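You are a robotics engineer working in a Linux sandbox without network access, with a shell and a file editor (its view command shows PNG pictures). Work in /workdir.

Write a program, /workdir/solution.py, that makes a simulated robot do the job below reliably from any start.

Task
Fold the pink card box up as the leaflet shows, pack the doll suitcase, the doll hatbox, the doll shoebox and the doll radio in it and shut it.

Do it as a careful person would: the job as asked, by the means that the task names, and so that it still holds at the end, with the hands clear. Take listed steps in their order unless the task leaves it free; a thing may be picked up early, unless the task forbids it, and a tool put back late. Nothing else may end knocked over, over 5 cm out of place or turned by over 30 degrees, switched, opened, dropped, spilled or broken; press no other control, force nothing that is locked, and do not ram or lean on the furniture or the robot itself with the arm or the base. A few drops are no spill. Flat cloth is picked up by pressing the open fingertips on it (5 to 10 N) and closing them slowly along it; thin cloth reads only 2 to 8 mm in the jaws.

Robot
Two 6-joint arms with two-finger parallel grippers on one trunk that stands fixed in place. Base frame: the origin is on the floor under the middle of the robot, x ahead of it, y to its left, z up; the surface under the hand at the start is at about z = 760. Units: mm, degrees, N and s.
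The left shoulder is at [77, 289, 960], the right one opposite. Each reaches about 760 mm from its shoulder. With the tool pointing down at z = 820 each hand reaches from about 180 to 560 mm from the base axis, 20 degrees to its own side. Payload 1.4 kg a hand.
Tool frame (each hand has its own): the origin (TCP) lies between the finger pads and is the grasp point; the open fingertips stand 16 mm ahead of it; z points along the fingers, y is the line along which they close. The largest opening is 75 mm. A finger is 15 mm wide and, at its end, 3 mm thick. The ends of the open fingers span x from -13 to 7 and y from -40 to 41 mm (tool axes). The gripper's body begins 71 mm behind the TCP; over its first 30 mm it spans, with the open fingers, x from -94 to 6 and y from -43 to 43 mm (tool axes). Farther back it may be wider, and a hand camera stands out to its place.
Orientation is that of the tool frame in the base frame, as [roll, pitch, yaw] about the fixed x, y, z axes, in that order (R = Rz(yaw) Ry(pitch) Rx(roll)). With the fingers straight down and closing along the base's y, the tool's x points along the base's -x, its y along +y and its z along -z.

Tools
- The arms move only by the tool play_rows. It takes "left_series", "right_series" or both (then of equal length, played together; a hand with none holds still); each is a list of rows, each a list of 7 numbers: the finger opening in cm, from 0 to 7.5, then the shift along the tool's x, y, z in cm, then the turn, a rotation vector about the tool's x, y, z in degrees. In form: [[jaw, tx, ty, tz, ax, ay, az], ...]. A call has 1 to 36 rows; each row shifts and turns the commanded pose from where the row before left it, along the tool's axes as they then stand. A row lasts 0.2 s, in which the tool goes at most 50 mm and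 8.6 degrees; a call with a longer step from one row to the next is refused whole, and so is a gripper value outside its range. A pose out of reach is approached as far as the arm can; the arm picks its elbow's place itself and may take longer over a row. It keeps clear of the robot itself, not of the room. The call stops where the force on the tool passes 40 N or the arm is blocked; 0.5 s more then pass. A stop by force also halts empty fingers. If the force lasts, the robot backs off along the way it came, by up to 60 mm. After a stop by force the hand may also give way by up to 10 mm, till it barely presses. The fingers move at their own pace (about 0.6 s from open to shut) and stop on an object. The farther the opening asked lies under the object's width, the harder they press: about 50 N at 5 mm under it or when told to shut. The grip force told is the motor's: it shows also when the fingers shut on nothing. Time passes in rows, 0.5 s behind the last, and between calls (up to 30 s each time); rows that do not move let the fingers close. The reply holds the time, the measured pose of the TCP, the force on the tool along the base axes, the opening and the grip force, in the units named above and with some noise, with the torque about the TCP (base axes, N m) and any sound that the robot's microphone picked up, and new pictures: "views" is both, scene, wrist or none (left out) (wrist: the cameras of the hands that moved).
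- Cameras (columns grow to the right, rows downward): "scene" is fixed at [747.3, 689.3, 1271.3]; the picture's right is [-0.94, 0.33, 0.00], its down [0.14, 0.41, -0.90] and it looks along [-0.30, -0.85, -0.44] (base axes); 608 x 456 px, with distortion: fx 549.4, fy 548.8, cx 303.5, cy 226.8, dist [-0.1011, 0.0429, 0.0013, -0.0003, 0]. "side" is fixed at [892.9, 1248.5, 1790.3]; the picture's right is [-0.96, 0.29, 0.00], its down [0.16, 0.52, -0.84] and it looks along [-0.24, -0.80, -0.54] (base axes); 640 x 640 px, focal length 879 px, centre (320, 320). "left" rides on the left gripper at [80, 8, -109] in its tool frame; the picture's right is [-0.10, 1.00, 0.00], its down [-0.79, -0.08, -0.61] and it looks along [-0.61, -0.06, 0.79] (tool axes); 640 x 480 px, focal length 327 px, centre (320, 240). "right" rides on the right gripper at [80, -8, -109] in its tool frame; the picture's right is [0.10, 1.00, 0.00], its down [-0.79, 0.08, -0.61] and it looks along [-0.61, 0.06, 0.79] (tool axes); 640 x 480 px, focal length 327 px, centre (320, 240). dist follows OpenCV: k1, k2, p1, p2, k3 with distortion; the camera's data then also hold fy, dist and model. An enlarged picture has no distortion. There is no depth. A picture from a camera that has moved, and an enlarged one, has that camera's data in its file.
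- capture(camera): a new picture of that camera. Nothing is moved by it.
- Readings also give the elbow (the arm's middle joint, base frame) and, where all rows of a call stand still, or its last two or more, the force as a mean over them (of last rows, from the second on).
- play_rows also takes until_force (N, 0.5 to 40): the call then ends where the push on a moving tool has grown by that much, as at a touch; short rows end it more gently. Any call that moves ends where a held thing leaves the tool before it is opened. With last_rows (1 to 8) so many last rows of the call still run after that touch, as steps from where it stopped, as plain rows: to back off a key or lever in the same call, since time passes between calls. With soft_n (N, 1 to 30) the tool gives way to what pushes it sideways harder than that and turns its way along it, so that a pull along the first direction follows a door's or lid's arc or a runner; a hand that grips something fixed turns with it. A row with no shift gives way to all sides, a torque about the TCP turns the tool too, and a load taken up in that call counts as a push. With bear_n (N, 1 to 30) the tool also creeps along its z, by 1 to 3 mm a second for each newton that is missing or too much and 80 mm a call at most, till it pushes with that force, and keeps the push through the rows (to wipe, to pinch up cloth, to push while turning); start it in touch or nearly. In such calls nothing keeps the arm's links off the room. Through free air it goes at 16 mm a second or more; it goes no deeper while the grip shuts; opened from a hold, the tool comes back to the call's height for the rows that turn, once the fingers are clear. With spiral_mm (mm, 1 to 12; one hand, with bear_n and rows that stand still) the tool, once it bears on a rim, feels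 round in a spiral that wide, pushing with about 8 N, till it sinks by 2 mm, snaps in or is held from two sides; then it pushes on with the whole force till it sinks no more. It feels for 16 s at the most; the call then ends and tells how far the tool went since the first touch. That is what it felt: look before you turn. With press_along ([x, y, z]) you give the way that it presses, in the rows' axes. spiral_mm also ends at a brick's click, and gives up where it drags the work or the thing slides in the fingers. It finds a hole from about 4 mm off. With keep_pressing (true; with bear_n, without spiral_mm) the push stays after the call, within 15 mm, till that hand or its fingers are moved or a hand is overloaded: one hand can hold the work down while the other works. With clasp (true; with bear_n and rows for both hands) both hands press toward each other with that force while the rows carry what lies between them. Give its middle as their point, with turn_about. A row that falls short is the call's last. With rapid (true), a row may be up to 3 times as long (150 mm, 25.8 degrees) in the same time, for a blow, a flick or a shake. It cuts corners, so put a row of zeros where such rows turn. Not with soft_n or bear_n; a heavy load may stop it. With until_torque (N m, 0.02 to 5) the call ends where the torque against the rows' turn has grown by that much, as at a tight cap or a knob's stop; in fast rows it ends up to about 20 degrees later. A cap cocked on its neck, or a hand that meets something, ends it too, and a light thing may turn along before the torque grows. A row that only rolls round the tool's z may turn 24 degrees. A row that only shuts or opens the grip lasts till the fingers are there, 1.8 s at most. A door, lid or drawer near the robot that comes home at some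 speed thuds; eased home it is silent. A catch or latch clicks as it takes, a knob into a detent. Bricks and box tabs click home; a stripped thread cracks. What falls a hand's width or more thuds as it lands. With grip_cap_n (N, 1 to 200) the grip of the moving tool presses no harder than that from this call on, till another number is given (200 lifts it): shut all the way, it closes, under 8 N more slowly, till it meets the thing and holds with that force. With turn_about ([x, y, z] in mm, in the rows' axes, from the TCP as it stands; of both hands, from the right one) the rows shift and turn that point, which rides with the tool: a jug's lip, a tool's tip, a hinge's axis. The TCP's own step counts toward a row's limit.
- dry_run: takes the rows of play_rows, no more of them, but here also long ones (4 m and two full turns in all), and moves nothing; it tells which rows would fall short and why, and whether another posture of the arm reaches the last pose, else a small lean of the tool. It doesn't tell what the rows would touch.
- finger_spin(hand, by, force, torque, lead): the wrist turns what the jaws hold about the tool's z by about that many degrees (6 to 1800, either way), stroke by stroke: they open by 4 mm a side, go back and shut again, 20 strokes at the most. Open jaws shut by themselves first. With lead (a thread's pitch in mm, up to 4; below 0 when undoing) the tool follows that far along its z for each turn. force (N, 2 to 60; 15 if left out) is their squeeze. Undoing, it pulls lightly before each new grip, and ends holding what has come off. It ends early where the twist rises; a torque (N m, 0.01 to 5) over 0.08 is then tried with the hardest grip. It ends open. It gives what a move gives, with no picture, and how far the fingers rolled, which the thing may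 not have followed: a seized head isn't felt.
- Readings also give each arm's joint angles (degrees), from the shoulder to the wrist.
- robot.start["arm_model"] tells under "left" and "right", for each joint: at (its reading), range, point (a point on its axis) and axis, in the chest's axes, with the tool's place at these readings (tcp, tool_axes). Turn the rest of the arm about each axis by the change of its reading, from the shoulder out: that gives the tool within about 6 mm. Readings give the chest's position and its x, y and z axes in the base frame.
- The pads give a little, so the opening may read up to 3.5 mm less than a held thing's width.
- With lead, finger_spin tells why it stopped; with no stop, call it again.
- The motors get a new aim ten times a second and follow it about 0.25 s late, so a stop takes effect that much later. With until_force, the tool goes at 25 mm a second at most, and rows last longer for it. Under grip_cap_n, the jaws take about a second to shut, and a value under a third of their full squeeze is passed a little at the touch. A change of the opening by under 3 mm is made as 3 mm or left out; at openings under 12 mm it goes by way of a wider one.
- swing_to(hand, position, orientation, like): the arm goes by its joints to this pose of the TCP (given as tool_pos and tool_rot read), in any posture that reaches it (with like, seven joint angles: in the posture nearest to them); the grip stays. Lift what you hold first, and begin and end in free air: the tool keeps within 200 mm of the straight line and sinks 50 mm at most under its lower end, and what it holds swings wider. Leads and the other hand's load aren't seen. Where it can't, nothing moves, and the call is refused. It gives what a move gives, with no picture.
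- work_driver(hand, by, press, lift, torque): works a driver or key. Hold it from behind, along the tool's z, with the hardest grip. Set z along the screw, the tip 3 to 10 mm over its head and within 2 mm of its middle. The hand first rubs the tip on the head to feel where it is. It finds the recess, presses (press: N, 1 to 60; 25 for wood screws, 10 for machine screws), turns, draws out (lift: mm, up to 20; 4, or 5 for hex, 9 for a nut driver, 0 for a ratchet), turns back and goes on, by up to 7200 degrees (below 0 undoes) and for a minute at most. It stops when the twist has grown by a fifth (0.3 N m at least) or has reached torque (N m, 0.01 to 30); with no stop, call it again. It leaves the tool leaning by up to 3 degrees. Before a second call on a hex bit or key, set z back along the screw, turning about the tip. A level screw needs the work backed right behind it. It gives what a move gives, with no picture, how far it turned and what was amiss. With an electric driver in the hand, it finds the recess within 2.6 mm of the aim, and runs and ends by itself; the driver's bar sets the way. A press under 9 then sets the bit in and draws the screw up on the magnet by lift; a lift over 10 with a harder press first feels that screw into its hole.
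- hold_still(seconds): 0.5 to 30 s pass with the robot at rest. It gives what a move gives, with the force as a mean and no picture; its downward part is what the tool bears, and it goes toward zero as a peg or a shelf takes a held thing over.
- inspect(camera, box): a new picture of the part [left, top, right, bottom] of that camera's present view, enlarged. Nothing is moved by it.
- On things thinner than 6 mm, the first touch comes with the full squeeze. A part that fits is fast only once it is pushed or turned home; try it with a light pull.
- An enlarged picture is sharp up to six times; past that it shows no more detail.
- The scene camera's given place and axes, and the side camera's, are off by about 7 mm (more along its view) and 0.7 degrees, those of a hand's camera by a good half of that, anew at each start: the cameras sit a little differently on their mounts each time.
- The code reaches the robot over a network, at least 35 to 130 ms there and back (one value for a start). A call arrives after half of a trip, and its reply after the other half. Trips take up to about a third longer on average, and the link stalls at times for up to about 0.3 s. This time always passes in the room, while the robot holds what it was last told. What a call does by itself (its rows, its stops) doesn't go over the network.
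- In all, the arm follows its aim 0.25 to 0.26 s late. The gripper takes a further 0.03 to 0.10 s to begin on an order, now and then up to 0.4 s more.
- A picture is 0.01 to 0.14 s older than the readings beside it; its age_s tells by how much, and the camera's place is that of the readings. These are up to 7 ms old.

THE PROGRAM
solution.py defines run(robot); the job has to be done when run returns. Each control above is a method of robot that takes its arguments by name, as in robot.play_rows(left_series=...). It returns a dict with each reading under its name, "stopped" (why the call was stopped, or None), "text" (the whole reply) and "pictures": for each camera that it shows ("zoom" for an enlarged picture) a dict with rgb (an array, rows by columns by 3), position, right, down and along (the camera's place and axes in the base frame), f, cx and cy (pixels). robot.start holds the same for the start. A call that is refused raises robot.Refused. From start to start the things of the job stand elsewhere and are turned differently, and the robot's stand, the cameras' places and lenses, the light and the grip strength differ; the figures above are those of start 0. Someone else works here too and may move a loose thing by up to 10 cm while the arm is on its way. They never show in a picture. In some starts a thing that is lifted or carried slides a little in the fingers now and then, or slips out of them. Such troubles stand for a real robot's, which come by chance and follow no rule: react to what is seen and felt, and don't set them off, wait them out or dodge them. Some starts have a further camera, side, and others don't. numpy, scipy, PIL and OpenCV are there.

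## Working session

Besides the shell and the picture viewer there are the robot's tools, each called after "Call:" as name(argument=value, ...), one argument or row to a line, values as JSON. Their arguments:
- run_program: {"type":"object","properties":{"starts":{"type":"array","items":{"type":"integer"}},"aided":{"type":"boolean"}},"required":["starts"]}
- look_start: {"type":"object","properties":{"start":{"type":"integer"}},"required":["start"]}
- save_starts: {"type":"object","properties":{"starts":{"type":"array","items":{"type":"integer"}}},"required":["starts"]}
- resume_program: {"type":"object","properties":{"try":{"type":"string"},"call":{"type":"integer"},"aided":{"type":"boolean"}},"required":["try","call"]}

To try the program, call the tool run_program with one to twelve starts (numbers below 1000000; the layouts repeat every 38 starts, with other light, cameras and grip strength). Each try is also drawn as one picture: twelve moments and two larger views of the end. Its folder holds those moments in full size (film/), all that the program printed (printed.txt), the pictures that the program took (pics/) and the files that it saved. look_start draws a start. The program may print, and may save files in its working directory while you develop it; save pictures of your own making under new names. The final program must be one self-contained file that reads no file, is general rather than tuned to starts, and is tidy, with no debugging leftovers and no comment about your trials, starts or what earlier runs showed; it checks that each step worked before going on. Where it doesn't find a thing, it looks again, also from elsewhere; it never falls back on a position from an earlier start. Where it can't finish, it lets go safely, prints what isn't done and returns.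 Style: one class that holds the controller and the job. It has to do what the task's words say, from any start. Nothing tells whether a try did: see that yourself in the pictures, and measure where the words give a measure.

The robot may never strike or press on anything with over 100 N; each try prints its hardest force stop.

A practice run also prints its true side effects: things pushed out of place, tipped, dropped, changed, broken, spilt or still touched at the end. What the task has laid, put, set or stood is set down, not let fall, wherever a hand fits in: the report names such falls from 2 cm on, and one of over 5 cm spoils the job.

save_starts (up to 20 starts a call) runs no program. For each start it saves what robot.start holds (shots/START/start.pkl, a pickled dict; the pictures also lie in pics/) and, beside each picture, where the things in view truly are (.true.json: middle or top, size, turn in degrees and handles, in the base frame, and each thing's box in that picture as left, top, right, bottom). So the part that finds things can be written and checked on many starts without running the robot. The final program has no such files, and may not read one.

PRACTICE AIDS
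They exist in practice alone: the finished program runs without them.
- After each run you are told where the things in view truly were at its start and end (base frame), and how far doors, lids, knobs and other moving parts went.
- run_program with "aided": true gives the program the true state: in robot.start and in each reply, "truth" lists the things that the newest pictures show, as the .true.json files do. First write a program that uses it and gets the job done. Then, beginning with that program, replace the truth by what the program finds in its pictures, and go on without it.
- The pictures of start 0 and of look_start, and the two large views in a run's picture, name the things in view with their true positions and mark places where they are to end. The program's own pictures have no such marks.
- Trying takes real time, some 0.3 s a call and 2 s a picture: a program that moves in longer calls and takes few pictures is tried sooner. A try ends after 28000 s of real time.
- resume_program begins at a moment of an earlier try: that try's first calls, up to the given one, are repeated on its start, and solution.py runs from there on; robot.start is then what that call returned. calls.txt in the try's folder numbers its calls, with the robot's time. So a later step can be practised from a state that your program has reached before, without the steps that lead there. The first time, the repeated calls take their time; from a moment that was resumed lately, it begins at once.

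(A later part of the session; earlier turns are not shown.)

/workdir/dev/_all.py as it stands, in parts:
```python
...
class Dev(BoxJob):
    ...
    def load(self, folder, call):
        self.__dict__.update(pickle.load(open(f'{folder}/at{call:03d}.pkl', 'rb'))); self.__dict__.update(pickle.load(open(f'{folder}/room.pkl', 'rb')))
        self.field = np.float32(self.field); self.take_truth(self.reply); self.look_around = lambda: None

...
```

```bash
cd /workdir/src; sed -n 1,430p c_job.py
```

```text
    # ------------------------------------------------------------ choosing poses

    def options(self, hand, move, count):
        """The best of a move's variants that this hand can do: their numbers, joint readings and merits."""
        q, room = self.joints(hand, move.places, move.axes)
        room = room.min(1)
        merit = move.merit + .3 * np.minimum(room, 18)
        order = np.argsort(self.random.normal(size=len(room)) * (1 + count / 50) - merit)
        order, found = order[room[order] > 5], np.zeros(0, int)
        for first in range(0, min(len(order), 1500), 4 * count):
            keep = order[first:first + 4 * count]
            for k, (jaw, shape) in enumerate(zip(move.jaws, move.shapes)):
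                if len(keep):
                    gaps = self.gaps(hand, q[keep, k], jaw, shape, skip=('arm', *move.skip))
                    slack = np.min([gap for name, gap in gaps.items() if name not in move.touch], 0)
                    merit[keep] = np.minimum(merit[keep], move.merit[keep] + .3 * np.minimum(room[keep], 18) + .5 * (slack - 8))
                    keep = keep[(slack > 1.5) & (np.min(list(gaps.values()), 0) > -3)]
            found = np.r_[found, keep]
            if len(found) >= count:
                break
        found = found[np.argsort(-merit[found])][:count]
        return found, q[found], merit[found]

    def pins(self, region):
        """A move in which the shut fingers come down between two corners, on flat card or on the front wall's top."""
        axes, merit = self.prods(Y, -8, 25, 9000)[::3] if region == RIM else (self.leans(50, 2500), 0)
        spots = np.c_[self.random.uniform(*region, (len(axes), 2)), np.full(len(axes), 51. if region == RIM else 3.)]
        tips = foremost(axes, -Z) + np.outer(-2 * np.sign(axes[:, 2, 1]), Y)
        under = [name for name in NAMES if panel_gap(self.shape(), name, spots).min() < 5 and (region == RIM or abs(self.angle(name)) < 20)]
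        merit = merit - .1 * acos(-axes[:, 2, 2]) * (region != RIM) - .02 * np.linalg.norm(spots[:, :2] - np.mean(region, 0), axis=1)
        return SimpleNamespace(places=(spots - apply(axes, tips))[:, None] + [30 * Z, 0 * Z], axes=axes[:, None].repeat(2, 1),
                               merit=merit, jaws=[0, 0], touch=('table', *under), skip=(), spot=spots, tip=tips)

    def holds(self, move):
        """Ways to hold the box down during a move."""
        shapes = [self.shape(), *move.shapes[::-max(1, len(move.shapes) // 5)]]
        keys, ways = np.minimum(range(len(shapes)), 1), [self.pins(move.region)]
        if self.hold and np.array_equal(np.clip(self.hold.spot[:2], *move.region), self.hold.spot[:2]):
            ways.insert(0, varied(self.hold, merit=np.array([6.]), places=self.hold.places[None], axes=self.hold.axes[None], kept=True))
        return [varied(way, places=way.places[:, keys], axes=way.axes[:, keys], shapes=shapes, jaws=0 * keys) for way in ways]

    def card_clear(self, poses, move):
        """For each pose of the box, whether the card that a move raises stays clear of the things around."""
        points, now = np.array([card_points(shape) for shape in move.shapes[::-2]]), card_points(self.shape())
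        points = points[points[..., 2] > now[:, 2] + 12][::3]
        return (self.field[cells(in_room(poses, points))] > 0).all(1)

    def choose(self, moves, busy=None):
        """The best hand and variant among some moves, its joint readings, and the other hand's hold if one is needed.
        A busy hand stays where it is."""
        choices, pools, best = [], {}, (-np.inf,)
        for move in moves:
            move.axes = np.broadcast_to(move.axes, move.places.shape + (3,))
            for hand in sorted(set(getattr(move, 'hands', SIDE)) - {busy}) * int(self.card_clear(self.x[None, BOX], move)[0]):
                choices += [(merit, hand, move, number, q) for number, q, merit in zip(*self.options(hand, move, 24))]
        for merit, hand, move, number, q in sorted(choices, key=lambda choice: -choice[0]):
            if not hasattr(move, 'region'):
                if not busy or self.apart(hand, q, max(move.jaws), self.reading(busy), 0).min() > 5:
                    return hand, variant(move, number), q, None
                continue
            other = OTHER[hand]
            if (other, id(move)) not in pools:
                ways = [way for way in self.holds(move) if getattr(way, 'hand', other) == other]
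                pools[other, id(move)] = [(way, *self.options(other, way, 200 // len(ways))) for way in ways]
            for way, held, held_q, held_merit in pools[other, id(move)]:
                both = merit + held_merit + 4
                rest = np.nonzero(both > best[0] + 1)[0]
                for k in (0, *range(len(q) - 1, 0, -2)):
                    if len(rest):
                        apart = self.apart(hand, q[k], move.jaws[k], held_q[rest, min(k, 1)], 0)
                        both[rest] = np.minimum(both[rest], merit + held_merit[rest] + .2 * apart)
                        rest = rest[(apart > 5) & (both[rest] > best[0])]
                if len(rest):
                    hold = self.hold if hasattr(way, 'kept') else varied(variant(way, held[rest[both[rest].argmax()]]), hand=other)
                    best = both[rest].max(), hand, variant(move, number), q, hold
        if len(best) == 1:
            raise OutOfReach('no pose of the arms reaches the place')
        return best[1:]

    def arrange(self, moves, busy=None):
        """Chooses a hand and a variant among some moves, holds the box with the other hand if the move asks for
        that, and brings the hand to the move's first pose."""
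        hand, move, q, hold = self.choose(moves, busy)
        ends = {hand: (q[0], move.jaws[0])}
        if hold is None or hold is not self.hold:
            self.unpin()
            if hold:
                ends[hold.hand] = self.joints(hold.hand, hold.places[0], hold.axes[0])[0], hold.jaws[0]
            elif not busy and self.apart(hand, q, 75, self.reading(OTHER[hand]), 75).min() < 25:
                ends[OTHER[hand]] = PARK, self.jaw[OTHER[hand]]
        self.bring(ends)
        if not busy:
            pose = self.x[BOX]
            self.look()
            if (abs(self.x[BOX] - pose) > [9, 9, 4]).any():
                raise Moved('the box has moved')
        if hold:
            self.pin(hold, move.press)
        return hand, move

    def bring(self, ends, margin=10):
        """Takes the hands to their joint readings and openings, one after the other, parking one if it is in the way."""
        orders = [[(hand, *ends[hand]) for hand in order] for order in permutations(ends)]
        parked = {hand: (hand, PARK, self.jaw[hand]) for hand in ends}
        orders += [[parked[order[-1][0]], *order] for order in orders] + \
                  [[parked[step[0]] for step in order] + order for order in orders if len(order) > 1]
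        for tries, order in product((0, 60, 400), orders):
            state, ways = {hand: (self.reading(hand), self.jaw[hand]) for hand in SIDE}, []
            for hand, end, jaw in order:
                ways.append(self.way_between(hand, state[hand][0], end, max(jaw, state[hand][1]), margin, state[OTHER[hand]], tries))
                state[hand] = end, jaw
                if ways[-1] is None:
                    break
            else:
                for (hand, _, jaw), way in zip(order, ways):
                    self.travel(hand, way, jaw)
                return
        raise Trouble('the arms find no free way')

    def pin(self, hold, press):
        """Presses the box on the table with a force."""
        hand, place, tip = hold.hand, hold.places[1], hold.tip
        if not self.hold:
            self.follow(hand, [place + 8 * Z, place - Z, place - Z, place - Z], hold.axes[1], forces=[0 * Z, -2 * Z, press * Z * .6, press], tip=tip, step=6)
        if np.linalg.norm(self.force[hand] - press) > 1:
            self.follow(hand, self.tool(hand, self.goal[hand])[0], forces=press, tip=tip)
        self.hold = hold

    def unpin(self):
        hold, self.hold = self.hold, None
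        if hold:
            place = self.tool(hold.hand, self.goal[hold.hand])[0]
            self.follow(hold.hand, [place, place + 33 * Z], tip=hold.tip, step=9)

    def stay(self, hand):
        """Takes the pose that a hand has got to as its goal, and gives its place."""
        self.goal[hand] = self.reading(hand)
        return self.tool(hand)[0]

    # ------------------------------------------------------------ folding

    def upright(self, across, lean, pitch=35, count=1500):
        """Tool axes whose fingers close along a level direction and lean toward it, and the finger on that side."""
        side = self.random.choice([-1., 1.], count)
        y = np.outer(side, across)
        pitches = self.random.uniform(-pitch, pitch, count)
        axes = about(np.cross(Z, across), self.random.uniform(*lean, count)) @ about(across, pitches) @ \
            np.stack([np.cross(y, -Z), y, 0 * y - Z], -1)
        return axes, side, -.1 * abs(pitches)

    def edge_stroke(self, name, length, along, top, region, press):
        """A move in which the outer finger's pad leads a panel's free edge from the table up and over."""
        _, point, axis, *_ = PANELS[name]
        out, angles = np.cross(Z, axis), np.r_[0, 0, np.linspace(np.clip(self.angle(name), 8, 60), 78, 6), 90, 103, 120, 135, 150, 176]
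        angles = np.r_[angles[angles < top - 4], top]
        axes, side, merit = self.upright(out, (4, 8))
        jaws = np.interp(angles, [45, 90], [60, 30])
        tips = foremost(axes, -Z)[:, None] + np.multiply.outer(np.outer(side, jaws / 2), Y)
        shift = self.random.uniform(*along, len(axes))
        radial, normal = (np.outer(f(angles), out) + np.outer(g(angles), Z) for f, g in ((cos, sin), (sin, lambda a: -cos(a))))
        path = point + 1.5 * normal + radial * np.where(angles < 82, length, length - 11)[:, None] \
            - np.outer(np.where(angles < 82, np.minimum(length * sin(angles), 7 + angles / 10), 0), Z + .1 * out)
        path[:2] += [5 * out + 30 * Z, 5 * out]
        return SimpleNamespace(places=path + np.outer(shift, abs(axis))[:, None] - apply(axes[:, None], tips), axes=axes[:, None],
                               jaws=jaws, tips=tips, shapes=[self.shape()] * 2 + [self.shape(**{name: a}) for a in angles[2:]],
                               merit=merit - .03 * abs(shift - np.mean(along)), touch=('table', PANELS[name][0], 'base'),
                               skip=[other for other in NAMES if name in carriers(other)], angles=angles[2:], out=out, length=length,
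                               name=name, region=region, press=TORQUE / length * out - 27 * Z, squash=press)

    def break_crease(self, hand, move, force):
        """Lifts a panel that lies flat by the friction of a fingertip on its edge, so that it stays ajar."""
        angles, out, tip = np.array([7, 14, 22, 30, 40, 50]), move.out, move.tips[0]
        self.follow(hand, move.places[1] - 1.5 * Z, move.axes[1], tip=tip)
        self.follow(hand, self.stay(hand), forces=-force * out - 2 * Z, tip=tip)
        arc = move.length * (np.outer(cos(angles) - 1, out) + np.outer(sin(angles), Z))
        inward = force * np.interp(angles, [14, 30, 50], [1, .72, .48])
        upward = (TORQUE * np.minimum(angles / 14, 1) / move.length - inward * sin(angles)) / cos(angles)
        self.follow(hand, self.stay(hand) + arc, forces=np.outer(upward, Z) - np.outer(inward, out), tip=tip, step=1.6)
        self.follow(hand, [self.stay(hand) + 8 * Z, move.places[0] + 10 * Z + 4 * out], move.axes[1], tip=tip, step=8)

    def squash(self, hand, move):
        """Presses a panel that leans inward as far down as it goes, by force and not by way."""
        tip, axes = move.tips[-1], move.axes[-1]
        for share in (.3, .5, .75, 1, 1, 1):
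            place, turned = self.tool(hand)
            spoke = place + turned @ tip - PANELS[move.name][1]
            angle = 90 + atan2(-spoke @ move.out, spoke[2])
            spot = place + turned @ tip + (move.length - 14 - np.hypot(spoke @ move.out, spoke[2])) * (cos(angle) * move.out + sin(angle) * Z)
            slant = min(angle + 20, 170)
            self.follow(hand, spot - axes @ tip, axes, forces=max(share * move.squash, 8) * (cos(slant) * Z - sin(slant) * move.out), tip=tip)
            if angle > 168:
                break

    def fold_flat(self, moves, tries):
        """Pushes a panel up from the table and over, and lets it come back."""
        hand, move = self.arrange(moves)
        force, tip = TORQUE / move.length, move.tips[6]
        if self.angle(move.name) < 3.5:
            self.break_crease(hand, move, (3 + .5 * tries) * force)
            self.look(**{move.name: 8})
            if self.angle(move.name) < 3.5:
                return
        self.pin(self.hold, -22 * Z)
        self.follow(hand, move.places[1] - Z, move.axes[1], tip=tip, step=6)
        inward = force * np.interp(move.angles, [15, 45, 80, 135], [2.1, 1.8, 1.1, 1])
        upward = force * np.interp(move.angles, [0, 15, 40, 90, 135], [0, .45, .4, 0, -1.3])
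        forces = np.outer(upward, Z) - np.outer(inward, move.out)
        if move.squash:
            self.follow(hand, move.places[2:11], jaws=move.jaws[2:11], forces=forces[:9], tip=tip, step=3)
            with suppress(Stopped):
                self.squash(hand, move)
        else:
            self.follow(hand, move.places[2:6], jaws=move.jaws[2:6], forces=forces[:4], tip=tip, step=3)
            self.lead(hand, move.places[6:], .7 * forces[4:], tip, move.jaws[6:])
        clear = move.places[8] + 30 * move.out
        self.follow(hand, [*move.places[:7:-1], clear, clear + 30 * Z], move.axes[1], tip=tip, step=7)
        self.look(**{move.name: 90 if move.squash else 55})

    def lead(self, hand, places, forces, tip, jaws=None, offset=0, along_force=False):
        """Leads the tool through places against a load that is only roughly known. Gives the offset that it took."""
        axes = self.tool(hand, self.goal[hand])[1]
        for k, (place, force) in enumerate(zip(places, forces)):
            for _ in range(3):
                self.follow(hand, place + offset, jaws=None if jaws is None else jaws[k], forces=force, tip=tip, step=3)
                at, turned = self.tool(hand)
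                miss = place + axes @ tip - at - turned @ tip
                if along_force:
                    miss = unit(force) * (miss @ unit(force))
                self.trace('miss', miss)
                offset = offset + .8 * np.clip(miss, -10, 10)
                if np.linalg.norm(miss) < (3 if k == len(places) - 1 else 8):
                    break
        return offset

    def grip(self, name, spots, inward, slant, shapes, count=2500, opening=36, pivot=0, **more):
        """A move in which the fingers come over a panel's edge, take it by its faces and go with it through these shapes.
        The panel may do up to a share of its turning as a pivot between the pads."""
        k, side = NUMBER[name], self.random.choice([-1., 1.], count)
        slants, share = self.random.uniform(*slant, count), self.random.random(count)
        y, z = np.outer(side, Z), apply(about(Z, slants), inward)
        axes = np.stack([np.cross(y, z), y, z], -1)
        places = np.c_[spots[0] + np.outer(share, np.subtract(spots[1], spots[0])), np.full(count, 1.5)]
        shapes = [self.shape()] * 2 + shapes
        turns, shifts = np.array([s[0][k] for s in shapes]), np.array([s[1][k] for s in shapes])
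        places = places[:, None] - np.eye(len(shapes))[0, :, None] * 45 * z[:, None]
        slip = pivot * self.random.random(count)
        swings = turn(np.multiply.outer(-slip, turn_of(turns @ turns[0].T))) @ turns if pivot else turns
        return SimpleNamespace(**dict(
            places=apply(turns, places) + shifts, axes=swings @ axes[:, None], jaws=[opening] * 2 + [3] * (len(shapes) - 2),
            shapes=shapes, side=side, merit=-.06 * abs(slants - np.mean(slant)) - 2 * abs(share - .5) - 3 * slip, touch=(), skip=(name,)) | more)

    def take(self, hand, move, force=200):
        self.follow(hand, move.places[1], move.axes[1], step=7)
        return self.clamp(hand, 0, force)

    def let_go(self, hand, opening=36, way=45):
        place, axes = self.tool(hand, self.goal[hand])
        self.clamp(hand, opening)
        self.follow(hand, place - way * axes[:, 2], step=8)

    def tipping_moves(self, top):
        """Moves that tip the rest of the blank up by a side, while its front wall is held down."""
        shapes = [self.shape('front', front=a) for a in np.linspace(0, top, 5)[1:]]
        return [self.grip(name, [(s * 131, 15), (s * 131, 50)], -s * X, (-45, 45), shapes, region=((-22, -92), (22, -83)), press=-22 * Z)
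                for name, s in (('sideL', -1), ('sideR', 1))]

    def break_front(self, moves, _):
        """Bends the front wall's crease, so that the wall stays ajar."""
        hand, move = self.arrange(moves)
        self.take(hand, move)
        self.follow(hand, move.places[2:], move.axes[2:], forces=2.5 * move.axes[2:] @ move.axes[1].T @ Z, step=6)
        self.follow(hand, move.places[-2:0:-1], move.axes[-2:0:-1], step=8)
        self.let_go(hand)
        self.unpin()
        self.look(front=8)

    def touching(self, name, spots, shapes, axes, side=0):
        """Where a fingertip is when its finger just touches a panel's outer face, over these spots of the panel and
        in these shapes, and the points of the panel that it touches. Side names the finger, or is 0 for both."""
        balls, k = hand_balls(0), NUMBER[name]
        finger = balls[(balls[:, 3] == 0) & (balls[:, 2] > -46), :3] - TIP
        mine = np.outer(np.broadcast_to(side, len(axes)), finger[:, 1]) >= 0
        axes, tips, contacts = np.broadcast_to(axes, (len(axes), len(shapes), 3, 3)), [], []
        for i, ((x, y, gap), (turns, shifts)) in enumerate(zip(spots, shapes)):
            flat = finger @ np.swapaxes(axes[:, i], 1, 2) @ turns[k] + [x, y, 0]
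            first = np.where((outside(name, flat) < 0) & mine, flat[..., 2], -99).argmax(1)
            contacts.append(flat[np.arange(len(flat)), first])
            tips.append(turns[k] @ [x, y, 0] + shifts[k] - np.outer(contacts[-1][:, 2] + gap, turns[k][:, 2]))
        return np.stack(tips, 1), np.stack(contacts, 1)

    def ear_move(self, name):
        """A move that swings an ear in and pinches it on its side. Unless the other ear props the side, it is
        pushed near its foot, or the side would tip in and the ear's corner catch on the floor."""
        (sx, sy), wall, start = np.sign(PANELS[name][3][0]), PANELS[name][0], min(self.angle(name), 70)
        propped = max(self.angle(ear + name[-1]) for ear in ('ear', 'rear') if ear != name[:-1]) > 70
        angles = np.r_[start, start, [a for a in (-20, 5, 30, 55, 80, 105, 130, 155, 180) if a > start + 5]]
        heights = np.interp(angles, [80, 130], [28 if propped else 18, 33])
        spots = np.c_[sx * (96.5 + heights), sy * np.interp(angles, [55, 130], [114, 104]), np.r_[12, 12, 0 * angles[3:], -6]]
        shapes = [self.shape(**{name: a, wall: np.interp(a, [30, 105], [88, 92])}) for a in angles]
        axes, side, merit = self.upright(-sx * X, (0, 0), 45, 2000)
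        twist = self.random.uniform(-1, 1, (len(axes), 3)) * [20, 25, 50] * self.random.random((len(axes), 1))
        axes = turn(twist[:, None] * np.interp(angles, [30, 105], [1, 0])[:, None]) @ axes[:, None]
        tips, contacts = self.touching(name, spots, shapes, axes, side)
        high, far = (abs(contacts[..., :2]) - [96.5, 68.3]).T
        tipping = (high / np.maximum(far, 1))[(angles > 0) & (angles < 100)].mean(0)
        merit = .6 * merit - (4 if propped else 20) * tipping - .02 * np.linalg.norm(twist, axis=1)
        jaws = np.clip(98 - sx * tips[..., 0] + np.interp(angles, [30, 55, 80, 180], [-50, -20, 12, -4]), 0, 75)
        places = tips - apply(axes, finger_tip(side[:, None], jaws))
        places[:, 0] += (68 - heights[0]) * Z
        forces = 2 * np.c_[-sx * cos(angles), -sy * sin(angles), 0 * angles] * (angles < 170)[:, None]
        return SimpleNamespace(places=places, axes=axes, openings=jaws, jaws=np.median(jaws, 0), shapes=shapes, merit=merit,
                               touch=(wall,), skip=(name,), forces=forces, name=name, propped=propped,
                               region=((-70, -100), (70, 110)), press=-16 * Z)

    def fold_ear(self, moves, _):
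        """Folds an ear so far that it springs back to square."""
        hand, move = self.arrange(moves)
        self.follow(hand, move.places[1], move.axes[1], move.openings[1], step=9)
        self.follow(hand, move.places[2:], move.axes[2:], move.openings[2:], move.forces[2:], step=6)
        place = move.places[-1] * [0, 1, 1] + np.sign(move.places[-1, 0]) * (89 if move.propped else 96) * X
        self.follow(hand, [place, place + 36 * Z], jaws=12, step=6)
        self.look(**{move.name: 90})

    def steer(self, hand, move, keys):
        """Follows some of a move's poses one by one, and learns how much of its forces the card really takes."""
        forces, share = move.forces, 1
        for k in keys:
            self.follow(hand, move.places[k], move.axes[k], move.jaws[k], share * forces[k], step=5)
            (place, axes), (goal, goal_axes) = self.tool(hand), self.tool(hand, self.goal[hand])
            aside, aside_axes = self.tool(hand, self.goal[hand] + self.push(hand, self.goal[hand], forces[k]))
            ahead, given = (forces[k] @ (p + a @ TIP - goal - goal_axes @ TIP) for p, a in ((place, axes), (aside, aside_axes)))
            share = np.clip(share - .8 * ahead / given, .5, 1.7)
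            self.trace('share', share)

    def roll_move(self):
        """A move in which one fingertip stands the front wall up and rolls its top and the inner wall over the
        ears, while the other finger comes down outside the front wall."""
        axes, side, merit = self.upright(-Y, (-3, 3), 30)
        start = min(self.angle('front') + .5 * (self.angle('top') + self.angle('inner')), 50)
        keys = []
        for a in np.linspace(start, 88, 6):
            keys.append((-75.5 - 101.4 * cos(a), max(101.4 * sin(a) - np.interp(a, [40, 88], [13, 22]), 2), 0, 12,
                         a, 0, 0, np.interp(a, [15, 45], [5.5, 2]), np.interp(a, [15, 45, 88], [1.5, .6, 0])))
        for a, room, lean in ((25, -20, 14), (45, 0, 16), (65, 15, 18), (85, 18, 20), (105, 12, 20), (118, 2, 14)):
            top = min(a - 12, 90)
            y = -71 + 6.9 * sin(top) + 28 * sin(a) - (3.5 if a < 90 else 1.5) * cos(a)
            keys.append((y, 49.5 + 6.9 * cos(top) + 28 * cos(a) + 1.5 * sin(a), max(y + 73 + room, 0) / cos(lean), lean,
                         90, top, a - top, 5 * max(cos(a), 0), -np.interp(a, [85, 118], [5.5, 8]) * sin(a)))
        y, z, *rest = keys[0]
        keys = np.array([(y - 6, z + 35, *rest), (y - 6, z, *rest), *keys, (-39, 22, 34, 4, 90, 90, 48, 2, -8),
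                         (-39, 5, 34, 0, 90, 90, 56, 2, -7), (-39, 75, 34, 0, 90, 90, 90, 0, 0)])
        axes = about(X, keys[:, 3]) @ axes[:, None]
        tips = foremost(axes[:, -1], -Z)[:, None] - np.multiply.outer(np.outer(side, keys[:, 2] / 2), Y)
        shift = self.random.uniform(-45, 45, len(axes))
        places = np.c_[0 * keys[:, 0], keys[:, :2]] + np.outer(shift, X)[:, None] - apply(axes, tips)
        return SimpleNamespace(places=places, axes=axes, jaws=keys[:, 2], merit=merit - .05 * abs(shift), touch=('table',),
                               shapes=[self.shape(front=a, top=b, inner=c) for a, b, c in keys[:, 4:7]], skip=('front', 'top', 'inner'),
                               forces=np.c_[0 * keys[:, 0], keys[:, 7:]], tip=tips[:, -1], region=((-70, 5), (70, 60)), press=-22 * Z)

    def roll_front(self, moves, _):
        """Rolls the front wall, pinches the inner wall against it and presses the tabs into their slots."""
        hand, move = self.arrange(moves)
        self.follow(hand, move.places[1], move.axes[1], step=7)
        self.follow(hand, move.places[2:8], move.axes[2:8], move.jaws[2:8], move.forces[2:8], step=6)
        self.steer(hand, move, range(8, 13))
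        self.follow(hand, move.places[13:16], move.axes[13:16], move.jaws[13:16], move.forces[13:16])
        low = move.places[15] + 6 * Z
        self.follow(hand, low)
        self.clamp(hand, 0, 24)
        self.follow(hand, [self.stay(hand)] * 3, forces=np.outer([-8, -14, -20], Z))
        self.follow(hand, self.stay(hand))
        self.clamp(hand, 26)
        self.follow(hand, low + np.outer([0, 70], Z), jaws=26, step=6)
        self.look(front=90, top=78, inner=101)

    def tab_move(self):
        """A move in which the fingertips come down on the front wall's top."""
        axes, _, merit = self.upright(-Y, (-3, 3), 30)
        tips, shift = foremost(axes, -Z), self.random.uniform(-40, 40, len(axes))
        places = (np.outer(shift, X) + [0, -67, 52] - apply(axes, tips))[:, None] + [25 * Z, 0 * Z]
        return SimpleNamespace(places=places, axes=axes[:, None], jaws=[4, 4], shapes=[self.shape()] * 2, tip=tips,
                               merit=merit - .05 * abs(shift), touch=(), skip=('front', 'top', 'inner', 'earL', 'earR'))

    def press_tabs(self, moves, _):
        hand, move = self.arrange(moves)
        self.follow(hand, move.places[[1] * 5], move.axes[1], forces=np.outer([0, -6, -13, -20, -25], Z), tip=move.tip)
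        self.follow(hand, move.places[::-1], tip=move.tip, step=6)
        self.look(top=89, inner=90)

    def prods(self, direction, least, best, count=4000):
        """Tool axes in which the shut fingers' tip goes ahead in a level direction, with the tip, the lean of the
        fingers' leading face and a merit."""
        axes, balls = self.leans(58, count), hand_balls(0)
        tips = foremost(axes, unit(direction - .5 * Z))
        above = (balls[(balls[:, 3] == 0) & (balls[:, 2] < -10), :3] - tips[:, None]) @ np.swapaxes(axes, 1, 2)
        lean = atan2(-above @ direction, above[..., 2]).min(1)
        good = (lean > least) & (above[..., 2].min(1) > 0)
        return axes[good], tips[good], lean[good], -.08 * abs(lean[good] - best) - .06 * acos(-axes[good, 2, 2])

    def back_moves(self, top=88):
        """Moves that lift the lid by a wing."""
        shapes = [self.shape(back=a, lid=6) for a in np.linspace(self.angle('back'), top, 7)[1:]]
        return [self.grip(name, [(s * 117, 168), (s * 117, 205)], -s * X, (-50, 50), shapes, pivot=1, region=MIDDLE, press=-16 * Z)
                for name, s in (('wingL', -1), ('wingR', 1))]

    def break_back(self, moves, _):
        """Lifts the lid and lets it come back, so that it stays ajar."""
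        hand, move = self.arrange(moves)
        self.take(hand, move, 12)
        self.follow(hand, move.places[2:], move.axes[2:], forces=[1.7 * turns[NUMBER['lid']][:, 2] for turns, _ in move.shapes[2:]], step=7)
        self.follow(hand, move.places[-2:3:-1], move.axes[-2:3:-1], step=8)
        self.let_go(hand)
        self.look(back=28, lid=2)

    def on_panel(self, name, y, gap=0., **creases):
        """A point over the middle of a panel's outer face, after changes of the creases."""
        turns, shifts = self.shape(**creases)
        return turns[NUMBER[name]] @ [0, y, -gap] + shifts[NUMBER[name]]

    def lid_move(self):
        """A move in which the shut fingertips go under the lid's end and lead it over, nearly shut."""
        axes, tips, lean, merit = self.prods(-Y, 5, 25, 9000)
        backs = np.linspace(self.angle('back'), 88, 5)
        back, lid, inward = np.array([(backs[0], self.angle('lid'), 22)] * 3 + [(a, max(self.angle('lid'), 10), 24) for a in backs[1:]] +
                                     [(90, 27, 32), (90, 40, 45), (90, 52, 58), (90, 62, 70)], float).T
        total = back + lid
        along, normal = np.c_[0 * back, cos(total), sin(total)], np.c_[0 * back, -sin(total), cos(total)]
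        corner = 71.5 * Y + 1.5 * Z + 48 * np.c_[0 * back, cos(back), sin(back)] + 135.5 * along - 3.5 * normal
        corner[:2] += [(30 + 40 * max(cos(total[0] + self.angle('flap')), 0)) * Y + 15 * Z, 20 * Y]
```

```bash
cd /workdir/src; sed -n 430,838p c_job.py
```

```text
        corner[:2] += [(30 + 40 * max(cos(total[0] + self.angle('flap')), 0)) * Y + 15 * Z, 20 * Y]
        slope = np.minimum(lean[:, None], 90 - total)
        shift = self.random.uniform(-25, 25, len(axes))
        places = corner - inward[:, None] * np.stack([0 * slope, sin(slope), cos(slope)], -1) + (np.outer(shift, X) - apply(axes, tips))[:, None]
        return SimpleNamespace(places=places, axes=axes[:, None], tip=tips, jaws=0 * back, merit=merit - .04 * abs(shift),
                               shapes=[self.shape(back=a, lid=b) for a, b in zip(back, lid)], touch=('lid', 'flap'), skip=(),
                               region=RIM, press=3 * Y - 13 * Z, forces=normal * (TORQUE / (135 - inward))[:, None])

    def tuck_move(self):
        """A move in which the upright fingers' face carries the flap's edge over the front wall."""
        axes, tips, lean, merit = (part[:2500] for part in self.prods(Y, 3, 10, 20000))
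        rest = self.angle('flap')
        lid, flap = np.array([(62, rest)] * 3 + [(62, (2 * rest + 100) / 3), (63, (rest + 200) / 3), (65, 101)]).T
        shapes = [self.shape(back=89, lid=a, flap=b) for a, b in zip(lid, flap)]
        edges = np.array([self.on_panel('flap', 293.5, back=89, lid=a, flap=b) for a, b in zip(lid, flap)])
        edges[:2] += [-26 * Y + 15 * Z, -12 * Y]
        shift = self.random.uniform(-30, 30, len(axes))
        places = edges + (np.outer(shift, X) + 12 * (np.outer(np.tan(np.radians(lean)), Y) - Z) - apply(axes, tips))[:, None]
        turns = np.array([turns[NUMBER['flap']] for turns, _ in shapes])
        forces = .8 * TORQUE / 40 * ((flap - rest) / (104 - rest))[:, None] * turns[:, :, 2] - 1.5 * turns[:, :, 1]
        return SimpleNamespace(places=places, axes=axes[:, None], tip=tips, jaws=0 * lid, shapes=shapes, forces=forces, lids=lid,
                               merit=merit - .04 * abs(shift) - .5 * np.maximum(lean - 16, 0), touch=('top', 'inner'), skip=('flap',))

    def shut_lid(self, moves, _):
        """One hand brings the lid over and presses on it. The other, which held the box until then, bends the
        flap in, so that it goes down behind the front wall. There it springs against the wall and holds the lid."""
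        def on_lid(lid):
            return move.places[-1] + self.on_panel('lid', 185, back=90, lid=lid) - self.on_panel('lid', 185, back=90, lid=62)

        def pressing(lid, force):
            """The force on the lid that holds it against its crease and against a force on the flap's edge."""
            normal = self.shape(back=90, lid=lid)[0][NUMBER['lid']][:, 2]
            push = normal * (.9 * TORQUE + 110 * force[2] + 15 * force[1]) / 65
            return push - max(force[1] + push[1], 0) * Y

        hand, move = self.arrange(moves)
        self.follow(hand, move.places[1], move.axes[1], tip=move.tip, step=8)
        self.follow(hand, move.places[2:], forces=move.forces[2:], tip=move.tip, step=6)
        self.x[CREASES], hold, self.hold = self.angles(back=90, lid=62), self.hold, None
        self.follow(hold.hand, hold.places[1] + [0 * Z, 8 * Z - 4 * Y, 25 * Z - 50 * Y], tip=hold.tip, step=7)
        other, tuck = self.arrange([self.tuck_move()], busy=hand)
        self.look(back=90, lid=62)
        self.follow(other, tuck.places[1], tip=tuck.tip, step=6)
        offset = 0
        for place, force, lid in list(zip(tuck.places, tuck.forces, tuck.lids))[2:]:
            self.follow(other, place + offset, forces=force, tip=tuck.tip)
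            self.follow(hand, on_lid(lid), forces=pressing(lid, force), tip=move.tip)
            offset = self.lead(other, [place], [force], tuck.tip, offset=offset)
        force = force + 1.5 * Z
        self.follow(other, place + offset - 2 * Z, forces=force, tip=tuck.tip)
        lower = self.lead(hand, [on_lid(72), on_lid(80)], [pressing(72, force), pressing(80, force)], move.tip, along_force=True)
        self.follow(other, [self.stay(other) + 8 * Z - 6 * Y, place + 30 * Z - 30 * Y], tip=tuck.tip, step=6)
        self.lead(hand, [on_lid(91)], [pressing(91, 2 * Z)], move.tip, offset=lower / 2, along_force=True)
        self.follow(hand, [self.stay(hand), on_lid(90) + 50 * Z], tip=move.tip, step=6)
        self.look(back=90, lid=90, flap=90)

    # ------------------------------------------------------------ packing

    def item_frame(self, name):
        """An item's axes and the middle of its foot, in the box frame."""
        (axes, origin), pose = self.box_frame(), self.items[name]
        return about(Z, pose[2] - self.x[2]), (np.r_[pose[:2], TABLE + pose[3]] - origin) @ axes

    def put(self, name, foot, yaw):
        """Takes it that an item stands at a pose of the box frame."""
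        self.items[name] = np.r_[in_room(self.x[None, BOX], foot[None])[0, 0, :2], yaw + self.x[2], foot[2]]

    def packed(self, name):
        axes, foot = self.item_frame(name)
        points = (item_outline(name) @ axes.T + foot)[:, :2]
        return abs(np.clip(points, *STOWAGE) - points).max() < 5

    def picks(self, name, steepest, count=4000):
        """Moves in which a hand takes an item from where it lies. Their grips are tool poses in the item's frame, once
        the fingers have turned it square."""
        (axes, foot), size, moves = self.item_frame(name), ITEMS[name][0], []
        for yaw, width, length in ((0, size[1], size[0]), (90, size[0], size[1])):
            yaws = self.random.uniform(0, 360, count) if name == 'hatbox' else yaw + self.random.choice([0., 180.], count)
            pitches = self.random.uniform(-steepest, steepest, count)
            rolls, skews = (self.random.uniform(-most, most, count) * self.random.random(count) for most in (11, max(steepest - 45, 0)))
            tools = about(Z, yaws) @ about(Y, pitches) @ about(X, rolls) @ DOWN
            heights = 3.5 + abs(sin(rolls)) * (width / 2 + 12) - apply(tools, foremost(tools, -Z))[:, 2]
            grips, turns = apply(tools, [1, 0, -9]) * [1, 1, 0] + np.outer(heights, Z), axes @ about(Z, skews)
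            places = apply(turns[:, None], np.stack([grips + 35 * (Z - tools[..., 2]), grips], 1)) + foot
            moves.append(SimpleNamespace(
                places=places, axes=(turns @ tools)[:, None].repeat(2, 1), jaws=[min(width + 26, 75)] * 2, shapes=[self.shape()] * 2,
                merit=-.08 * abs(pitches) - .2 * abs(rolls) - .15 * abs(skews) - max(width - 50, 0) / 3, touch=(), skip=(name, 'low things'),
                grip=grips, tool=tools, skew=skews, width=width))
        return moves

    def lays(self, name, steepest, feet, yaws, merit, count=1500, **more):
        """Moves that set an item down at one of some poses of the box frame, in a grip that can take it up."""
        moves = []
        for pick, hand in product(self.picks(name, steepest), SIDE):
            numbers, _, merits = self.options(hand, pick, 60)
            if len(numbers) and len(feet):
                which, pose = self.random.integers(len(numbers), size=count), self.random.integers(len(feet), size=count)
                grips, tools, turns = pick.grip[numbers[which]], pick.tool[numbers[which]], about(Z, yaws[pose])
                places = (apply(turns, grips) + feet[pose])[:, None] + [68 * Z, 0 * Z]
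                moves.append(varied(pick, places=places, axes=(turns @ tools)[:, None], jaws=[pick.width + 12] * 2, hands=[hand],
                                    merit=merits[which] + merit[pose], grip=grips, tool=tools, skew=pick.skew[numbers[which]],
                                    foot=feet[pose], yaw=yaws[pose], wide=pick.jaws[0], item=name, **more))
        return moves

    def fetch_moves(self, name, count=3000):
        """Moves that bring an item from afar to a bare place on the table, where it can be taken from above."""
        axes, origin = self.box_frame()
        places = GROUND[(self.table > 35) & (self.room_gaps(GROUND + 25 * Z) > 12)]
        far = np.min([np.linalg.norm(places - arm_foot(hand), axis=1) for hand in SIDE], 0)
        feet = (places - origin) @ axes
        room = np.linalg.norm(feet[:, None, :2] - card_points(self.shape())[::4, :2], axis=2).min(1)
        keep = self.random.choice(np.nonzero(room > 60)[0], count)
        merit = .1 * np.minimum(room, 90) - .04 * np.maximum(far - 520, 0) + .1 * np.minimum(self.table[cells(places[:, :2])], 60)
        return self.lays(name, 78, feet[keep], self.random.uniform(0, 360, count), merit[keep], anywhere=True)

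    def pack_moves(self, name, count=6000):
        """Moves that set an item down in a free corner of the box."""
        feet = np.c_[self.random.uniform(*STOWAGE + [[15], [-15]], (count, 2)), np.full(count, 3.5)]
        yaws = 90 * self.random.integers(4, size=count) + self.random.normal(0, 12 if name != 'hatbox' else 45, count)
        points = item_outline(name) @ about(Z, -yaws) + feet[:, None]
        walls = np.minimum(points[..., :2] - STOWAGE[0], STOWAGE[1] - points[..., :2]).min(1)
        others = [self.item_gap(other, in_room(self.x[None, BOX], points)[0]).min(1) for other in self.items if other != name]
        others = np.min(others, 0)
        good = (walls.min(1) > 0) & (others > 7)
        merit = .3 * np.minimum(others, 14) - .2 * abs(walls - 5).sum(1)
        return self.lays(name, 45, feet[good], yaws[good], merit[good]) or self.fetch_moves(name)

    def spot(self, name, hand):
        """Looks for an item near where it should be, and then everywhere."""
        pictures = [self.shoot(hand)]
        if self.fit_item(name, [self.view(pictures[0])], self.items[name]):
            return
        raise Moved(f'the {name} is not there')

    def carry(self, moves, _):
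        """Takes an item up and sets it down elsewhere."""
        hand, move, q, _ = self.choose(moves)
        name, pose = move.item, self.items[move.item]

        def pick():
            axes, foot = self.item_frame(name)
            axes = axes @ about(Z, move.skew)
            return np.array([move.grip + 35 * (Z - move.tool[:, 2]), move.grip]) @ axes.T + foot, axes @ move.tool

        self.unpin()
        places, axes = pick()
        self.bring({hand: (self.joints(hand, places[0], axes)[0], move.wide), OTHER[hand]: (PARK, 75)})
        self.spot(name, hand)
        if (abs(self.items[name] - pose)[:3] > [25, 25, 15]).any():
            raise Moved(f'the {name} has moved')
        places, axes = pick()
        self.follow(hand, [places[0], .5 * (places[0] + places[1]), places[1]], axes, step=6)
        self.lead(hand, places[1:], [0 * Z], TIP)
        if abs(self.clamp(hand, 0, 14) - move.width) > 8:
            self.clamp(hand, move.wide)
            raise Trouble(f'the fingers missed the {name}')
        self.follow(hand, [places[1] + 20 * Z, places[0]], step=7)
        self.bring({hand: (q[0], 0)}, margin=25)
        self.look()
        self.follow(hand, move.places, move.axes, step=6)
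        self.clamp(hand, move.jaws[1])
        self.follow(hand, move.places[0], step=8)
        self.put(name, move.foot, move.yaw)
        self.spot(name, hand)

    # ------------------------------------------------------------ making room

    def wall_grips(self, shapes):
        """Moves in which a hand takes the box by a wall that stands, and goes with it through these shapes."""
        walls = [('sideL', [(-128, -35), (-128, 35)], X, ()), ('sideR', [(128, -35), (128, 35)], -X, ()),
                 ('front', [(-60, -106), (60, -106)], Y, ('top', 'inner', 'earL', 'earR'))]
        return [self.grip(name, spots, inward, (-65, 65), shapes, skip=(name, *more))
                for name, spots, inward, more in walls if self.angle(name) > 70]

    def within_reach(self, poses, moves, count=90):
        """For each hand and pose of the box, roughly how many variants of these moves it can do."""
        found = {hand: np.zeros(len(poses)) for hand in SIDE}
        for move in moves:
            keep, axes = self.random.permutation(len(move.merit))[:8 * count], np.broadcast_to(move.axes, move.places.shape + (3,))
            keys = np.unique(np.linspace(1, len(move.jaws) - 1, 4).round().astype(int))
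            for k in keys:
                balls = hand_balls(round(move.jaws[k]))
                centres = move.places[keep, k, None] + balls[:, :3] @ np.swapaxes(axes[keep, k], 1, 2)
                gaps = self.card_gaps(centres, balls[:, 3] + LOOSE[:len(balls)], move.shapes[k], move.skip)
                keep = keep[np.min([gap + 4.5 * (name in move.touch) for name, gap in gaps.items()], 0) > 1.5]
            places, axes = move.places[keep[:count]], axes[keep[:count]]
            for hand in getattr(move, 'hands', SIDE):
                pose, number = np.indices((len(poses), len(places))).reshape(2, -1)
                for k in keys:
                    turns = about(Z, poses[:, 2])[pose]
                    place, tool = apply(turns, places[number, k]) + np.c_[poses[pose, :2], 0 * pose + TABLE], turns @ axes[number, k]
                    good = inverse(hand, place, tool)[1] > 9
                    for *centre, radius in BULK:
                        good[good] = self.field[cells(place[good] + tool[good] @ centre)] > radius
                    pose, number = pose[good], number[good]
                found[hand] += np.bincount(pose, np.exp(.25 * move.merit[keep[number]]), len(poses))
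        return found

    def chances(self, poses, moves):
        """For each pose of the box, a rough chance that the arms can do one of these moves."""
        def chance(count):
            return count / (count + 1.5)

        if not moves or hasattr(moves[0], 'anywhere'):
            return np.ones(len(poses))
        moving = self.within_reach(poses, moves)
        if not hasattr(moves[0], 'region'):
            return chance(moving['left'] + moving['right'])
        holding = self.within_reach(poses, self.holds(moves[0]), 50)
        return np.max([chance(moving[hand]) * chance(holding[OTHER[hand]]) for hand in SIDE], 0) * self.card_clear(poses, moves[0])

    def tilt(self):
        """With its front wall up, the box is slid on its front edge, so that the lid clears low things."""
        return 7 * (self.angle('front') > 70)

    def ways(self):
        """A lattice of poses of the box, what it costs to slide it to each, and each one's room."""
        points, lifted = card_points(self.shape()), card_points(tilted(self.shape(), self.tilt()))
        middle = (points.max(0) + points.min(0)) / 2 * [1, 1, 0]
        steps = np.stack(np.meshgrid(np.arange(-16, 17) * 18., np.arange(-16, 17) * 18., np.arange(36) * 10., indexing='ij'), -1)
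        poses = (self.x[BOX] + steps).reshape(-1, 3)
        poses[:, :2] += (about(Z, self.x[2]) @ middle - about(Z, poses[:, 2]) @ middle)[:, :2]
        origin = np.ravel_multi_index((16, 16, 0), steps.shape[:3])
        room, near = np.full(len(poses), -1.), np.arange(len(poses))
        hits = (self.room_gaps(in_room(self.x[None, BOX], lifted)) == 0).sum()
        for every in (23, 5, 1):
            near = near[(self.field[cells(in_room(poses[near], lifted[::every]))] == 0).sum(1) <= hits]
        gaps = self.room_gaps(in_room(poses[near], lifted))
        near, gaps = near[(gaps == 0).sum(1) <= hits], gaps[(gaps == 0).sum(1) <= hits]
        feet = in_room(poses[near], np.c_[PANELS['base'][3] * .8, np.zeros(4)])
        room[near] = np.minimum(gaps.min(1) - (gaps == 0).sum(1), self.table[cells(feet[..., :2])].min(1))
        grips = sum(self.within_reach(poses[near], self.wall_grips([]), 40).values())
        toll = np.full(len(poses), np.inf)
        toll[near] = (np.maximum(22 - room[near], 0) / 5) ** 3 + 12 / (grips + .01)
        toll, cost = toll.reshape(steps.shape[:3]), np.full(steps.shape[:3], np.inf)
        cost.flat[origin], strides = 0, np.linalg.norm(np.indices((3, 3, 3)) - 1, axis=0)
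        for _ in range(45):
            cost = np.minimum(cost, ndimage.grey_erosion(cost, structure=-strides, mode='wrap') + toll)
        return poses, cost

    def make_room(self, groups):
        """Slides the box to a pose in which a step of the first group can be done, and as many later steps as may be."""
        self.unpin()
        poses, cost = self.ways()
        near = np.nonzero((cost.ravel() < 900) & (cost.ravel() > 0))[0]
        points = in_room(poses[near], card_points(self.shape()))
        room = np.minimum(self.room_gaps(points).min(1), self.table[cells(points[..., :2])].min(1) + 15)
        merit, chance, job = np.minimum(room, 30) / 15 - cost.flat[near] / 60, np.minimum(room / 8, 1), self.supposing()
        for group in groups:
            keep = np.argsort(-merit - 6 * chance)[:1200]
            near, merit, chance = near[keep], merit[keep], chance[keep]
            if chance.max(initial=0) < .05:
                break
            for rank, row in enumerate(-np.sort([-job.chances(poses[near], step.moves(job)) for step in group], 0)):
                chance = chance * row
                merit = merit + chance + (np.log(chance + 1e-9) if group is groups[0] and rank == 0 else 0)
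            job = job.supposing(**{name: angle for step in group for name, angle in step.after.items()})
        best = 0, None
        for _ in range(min(10, len(near))):
            node = near[merit.argmax()]
            best = max(best, (self.supposing(poses[node]).steps_in_reach(groups), node), key=lambda pair: pair[0])
            if best[0] >= min(sum(map(len, groups)), (chance > .3).sum() * 99 + len(groups[0])):
                break
            merit -= 3 * np.exp(-(((poses[near] - poses[node]) / [40, 40, 15]) ** 2).sum(1))
        if not best[0]:
            raise Trouble('the box has no place where the arms reach it')
        self.slide(poses[self.way_back(cost, best[1])])

    def steps_in_reach(self, groups):
        """How many steps can be done in a row where the box stands."""
        job, count = self, 0
        for group in groups:
            able = [job.can(step) for step in group]
            count += sum(able)
            if not all(able):
                break
            job = job.supposing(**{name: angle for step in group for name, angle in step.after.items()})
        return count

    def can(self, step):
        try:
            return bool(self.choose(step.moves(self)))
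        except OutOfReach:
            return False

    @staticmethod
    def way_back(cost, node):
        """The lattice's poses on the cheapest way to one of them."""
        way, moves = [node], np.indices((3, 3, 3)).reshape(3, -1) - 1
        while cost.flat[way[0]] > 0:
            around = np.ravel_multi_index(np.array(np.unravel_index(way[0], cost.shape))[:, None] + moves, cost.shape, mode='wrap')
            way.insert(0, around[np.where(around == way[0], np.inf, cost.flat[around] + np.linalg.norm(moves, axis=0)).argmin()])
        return way[1:]

    def shift_box(self, pose):
        """Takes it that the box has come to a pose, with the items in it."""
        frames = {name: self.item_frame(name) for name in self.items if self.packed(name)}
        self.x[BOX] = pose
        for name, (axes, foot) in frames.items():
            self.put(name, foot, atan2(axes[1, 0], axes[0, 0]))

    def slide(self, poses):
        """Slides the box through poses on the table, as far as one grip goes at a time."""
        while len(poses):
            (axes, origin), frames = self.box_frame(), self.shape()
            steps = [(np.eye(3), 0 * Z)] + [(axes.T @ new, (place - origin) @ axes) for new, place in map(self.box_frame, poses)]

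            def grips(count):
                shapes = [(step, tilted(frames, self.tilt())) for step in steps[:count + 1]] + [(steps[count], frames)]
                return self.wall_grips([(swing @ turns, shifts @ swing.T + shift) for (swing, shift), (turns, shifts) in shapes])

            reached = [np.cumprod(self.joints(hand, move.places[:500], move.axes[:500])[1] > 9, 1).sum(1) - 3
                       for move in grips(len(poses)) for hand in SIDE]
            for count in range(np.clip(np.sort(np.ravel(reached))[-15], 1, len(poses)), 0, -1):
                try:
                    hand, move = self.arrange(grips(count))
                    break
                except OutOfReach:
                    continue
            else:
                raise Trouble('no hand can slide the box on')
            self.take(hand, move)
            self.follow(hand, move.places[2:], move.axes[2:], step=8)
            self.shift_box(poses[count - 1])
            poses = poses[count:]
            self.let_go(hand)
            self.doubt(BOX, [8, 8, 3])
            self.look()

    # ------------------------------------------------------------ the job

    def steps(self):
        """The job, in groups of steps. The steps of a group may be taken in any order."""
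        def fold(name, least, rest, moves, action, **more):
            return SimpleNamespace(**dict(name=name, done=lambda: self.angle(name) >= least, after={name: rest},
                                          moves=moves, action=action, tries=0) | more)

        def side(name):
            return fold(name, 82, 90, lambda job: [job.edge_stroke(name, 48.1, (-40, 40), 176, MIDDLE, 32)], self.fold_flat)

        def ear(name):
            return fold(name, 78, 90, lambda job: [job.ear_move(name)], self.fold_ear)

        def wing(name, left, right):
            return fold(name, 86, 92, lambda job: [job.edge_stroke(name, 40, (182, 220), 176, ((left, 150), (right, 225)), 9)],
                        self.fold_flat)

        def pack(name):
            return SimpleNamespace(name=name, done=lambda: self.packed(name), after={}, moves=lambda job: job.pack_moves(name),
                                   action=self.carry, tries=0)

        front = fold('front', 4, 8, lambda job: job.tipping_moves(42 + 8 * front.tries), self.break_front)
        roll = fold('inner', 75, 90, lambda job: [job.roll_move()], self.roll_front, after=dict(front=90, top=90, inner=90))
        tabs = fold('tabs', 0, 0, lambda job: [job.tab_move()], self.press_tabs, after={}, done=lambda: self.clicks > 1)
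        flap = fold('flap', 42, 55, lambda job: [job.edge_stroke('flap', 40.3, (-40, 40), 108 + 8 * flap.tries, ((-45, 125), (45, 190)), 0)],
                    self.fold_flat)
        back = fold('back', 14, 28, lambda job: job.back_moves(), self.break_back)
        lid = fold('lid', 84, 90, lambda job: [job.lid_move()], self.shut_lid)
        return [[side('sideL'), side('sideR')], [ear('rearL'), ear('rearR'), ear('earL'), ear('earR')], [front], [roll], [tabs],
                [wing('wingL', -25, 70), wing('wingR', -70, 25), flap], [back], [pack(name) for name in ITEMS], [lid]]

    def advance(self, groups):
        """Takes a step of the first group, or moves the box so that one can be taken."""
        for step in 3 * sorted(groups[0], key=lambda step: step.tries):
            if step.tries == 4:
                raise GivenUp(f'the {step.name} did not come right')
            with suppress(OutOfReach):
                self.trace('STEP', step.name)
                step.action(step.moves(self), step.tries)
                step.tries += 1
                return
        self.make_room(groups)

    def withdraw(self):
        """Lets go and lifts the hands off the work."""
        self.hold = None
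        for hand in SIDE:
            place, axes = self.tool(hand)
            if place[2] < 110:
                with suppress(Stopped):
                    self.follow(hand, self.stay(hand))
                    self.clamp(hand, min(self.opening(hand) + 14, 75))
                    self.follow(hand, [place + 12 * (Z - axes[:, 2]), place + 60 * Z - 25 * axes[:, 2]], step=7)

    def work(self):
        groups = self.steps()
        try:
            self.look_around()
            for _ in range(70):
                while groups and all(step.done() for step in groups[0]):
                    groups.pop(0)
                if not groups:
                    break
                try:
                    self.advance([[step for step in groups[0] if not step.done()], *groups[1:]])
                except Moved as trouble:
                    print(trouble)
                except Trouble as trouble:
                    print(trouble)
                    self.withdraw()
                    self.look()
        except (GivenUp, Trouble) as trouble:
            print(trouble)
            self.withdraw()
        with suppress(Trouble):
            self.unpin()
            self.bring({hand: (PARK, 75) for hand in SIDE})
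        left = [step.name for group in groups for step in group if not step.done()]
        print('not done: ' + ', '.join(left) if left else 'the box is folded, packed and shut')
```

```bash
cd /workdir; ls; ls dev; ls shots | head -50; python - <<'E'
import json,glob,numpy as np
rows=[]
for d in sorted(glob.glob('shots/*')):
    seen={}
    for f in glob.glob(d+'/**/*.true.json',recursive=True):
        t=json.load(open(f))
        for o in (t if isinstance(t,list) else t.get('things',t.get('truth',[]))):
            seen[o['name']]=o
    for n,o in seen.items():
        if 'pink' in n or 'doll' in n: continue
        c=o.get('centre') or o.get('top'); s=o.get('size')
        if c is None or s is None: continue
        r=max(s[:2])/2
        dist=min(np.hypot(c[0]-60,c[1]-300),np.hypot(c[0]-60,c[1]+300))
        if dist-r<300 or c[0]-r<230: rows.append((round(dist-r),d[6:],n,np.round(c),np.round(s)))
for r in sorted(rows,key=lambda r:r[0])[:40]: print(*r)
E
```

```text
dev
m1.png
m2.png
pics
runs
shots
solution.py
src
start0
_all.py
b_core_old1.py
b_core_old5.py
base0.py
base1.py
c_job_old.py
c_job_old2.py
c_job_old3.py
c_job_old4.py
c_job_old5.py
c_job_old6.py
c_job_old9.py
cal_009_start25.pkl
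cal_009_start34.pkl
d_dev_old1.py
e1.py
e2.py
e3.py
e4.py
kin.py
lg.py
lib.py
lk.py
maps
maps.py
mkmaps.py
mont.py
mosaic.png
o.txt
off.py
off_old.py
offall.sh
offsum.py
sv.py
t1.py
t10.py
t11.py
t12.py
t2.py
t20.py
t21.py
t22.py
t23.py
t3.py
t30.py
t31.py
t32.py
t33.py
t34.py
t35.py
t36.py
t37.py
t38.py
t39.py
t4.py
t40.py
t41.py
t42.py
t43.py
t44.py
t45.py
t46.py
t47.py
t48.py
t49.py
t5.py
t50.py
t51.py
t52.py
t53.py
t54.py
t55.py
t56.py
t57.py
t58.py
t59.py
t6.py
t60.py
t61.py
t62.py
t63.py
t7.py
t8.py
t9.py
util.py
vis.py
0
1
10
11
12
13
14
15
16
17
18
19
2
20
21
22
23
24
25
26
27
28
29
3
30
31
32
33
34
35
36
37
4
5
6
7
8
9
```

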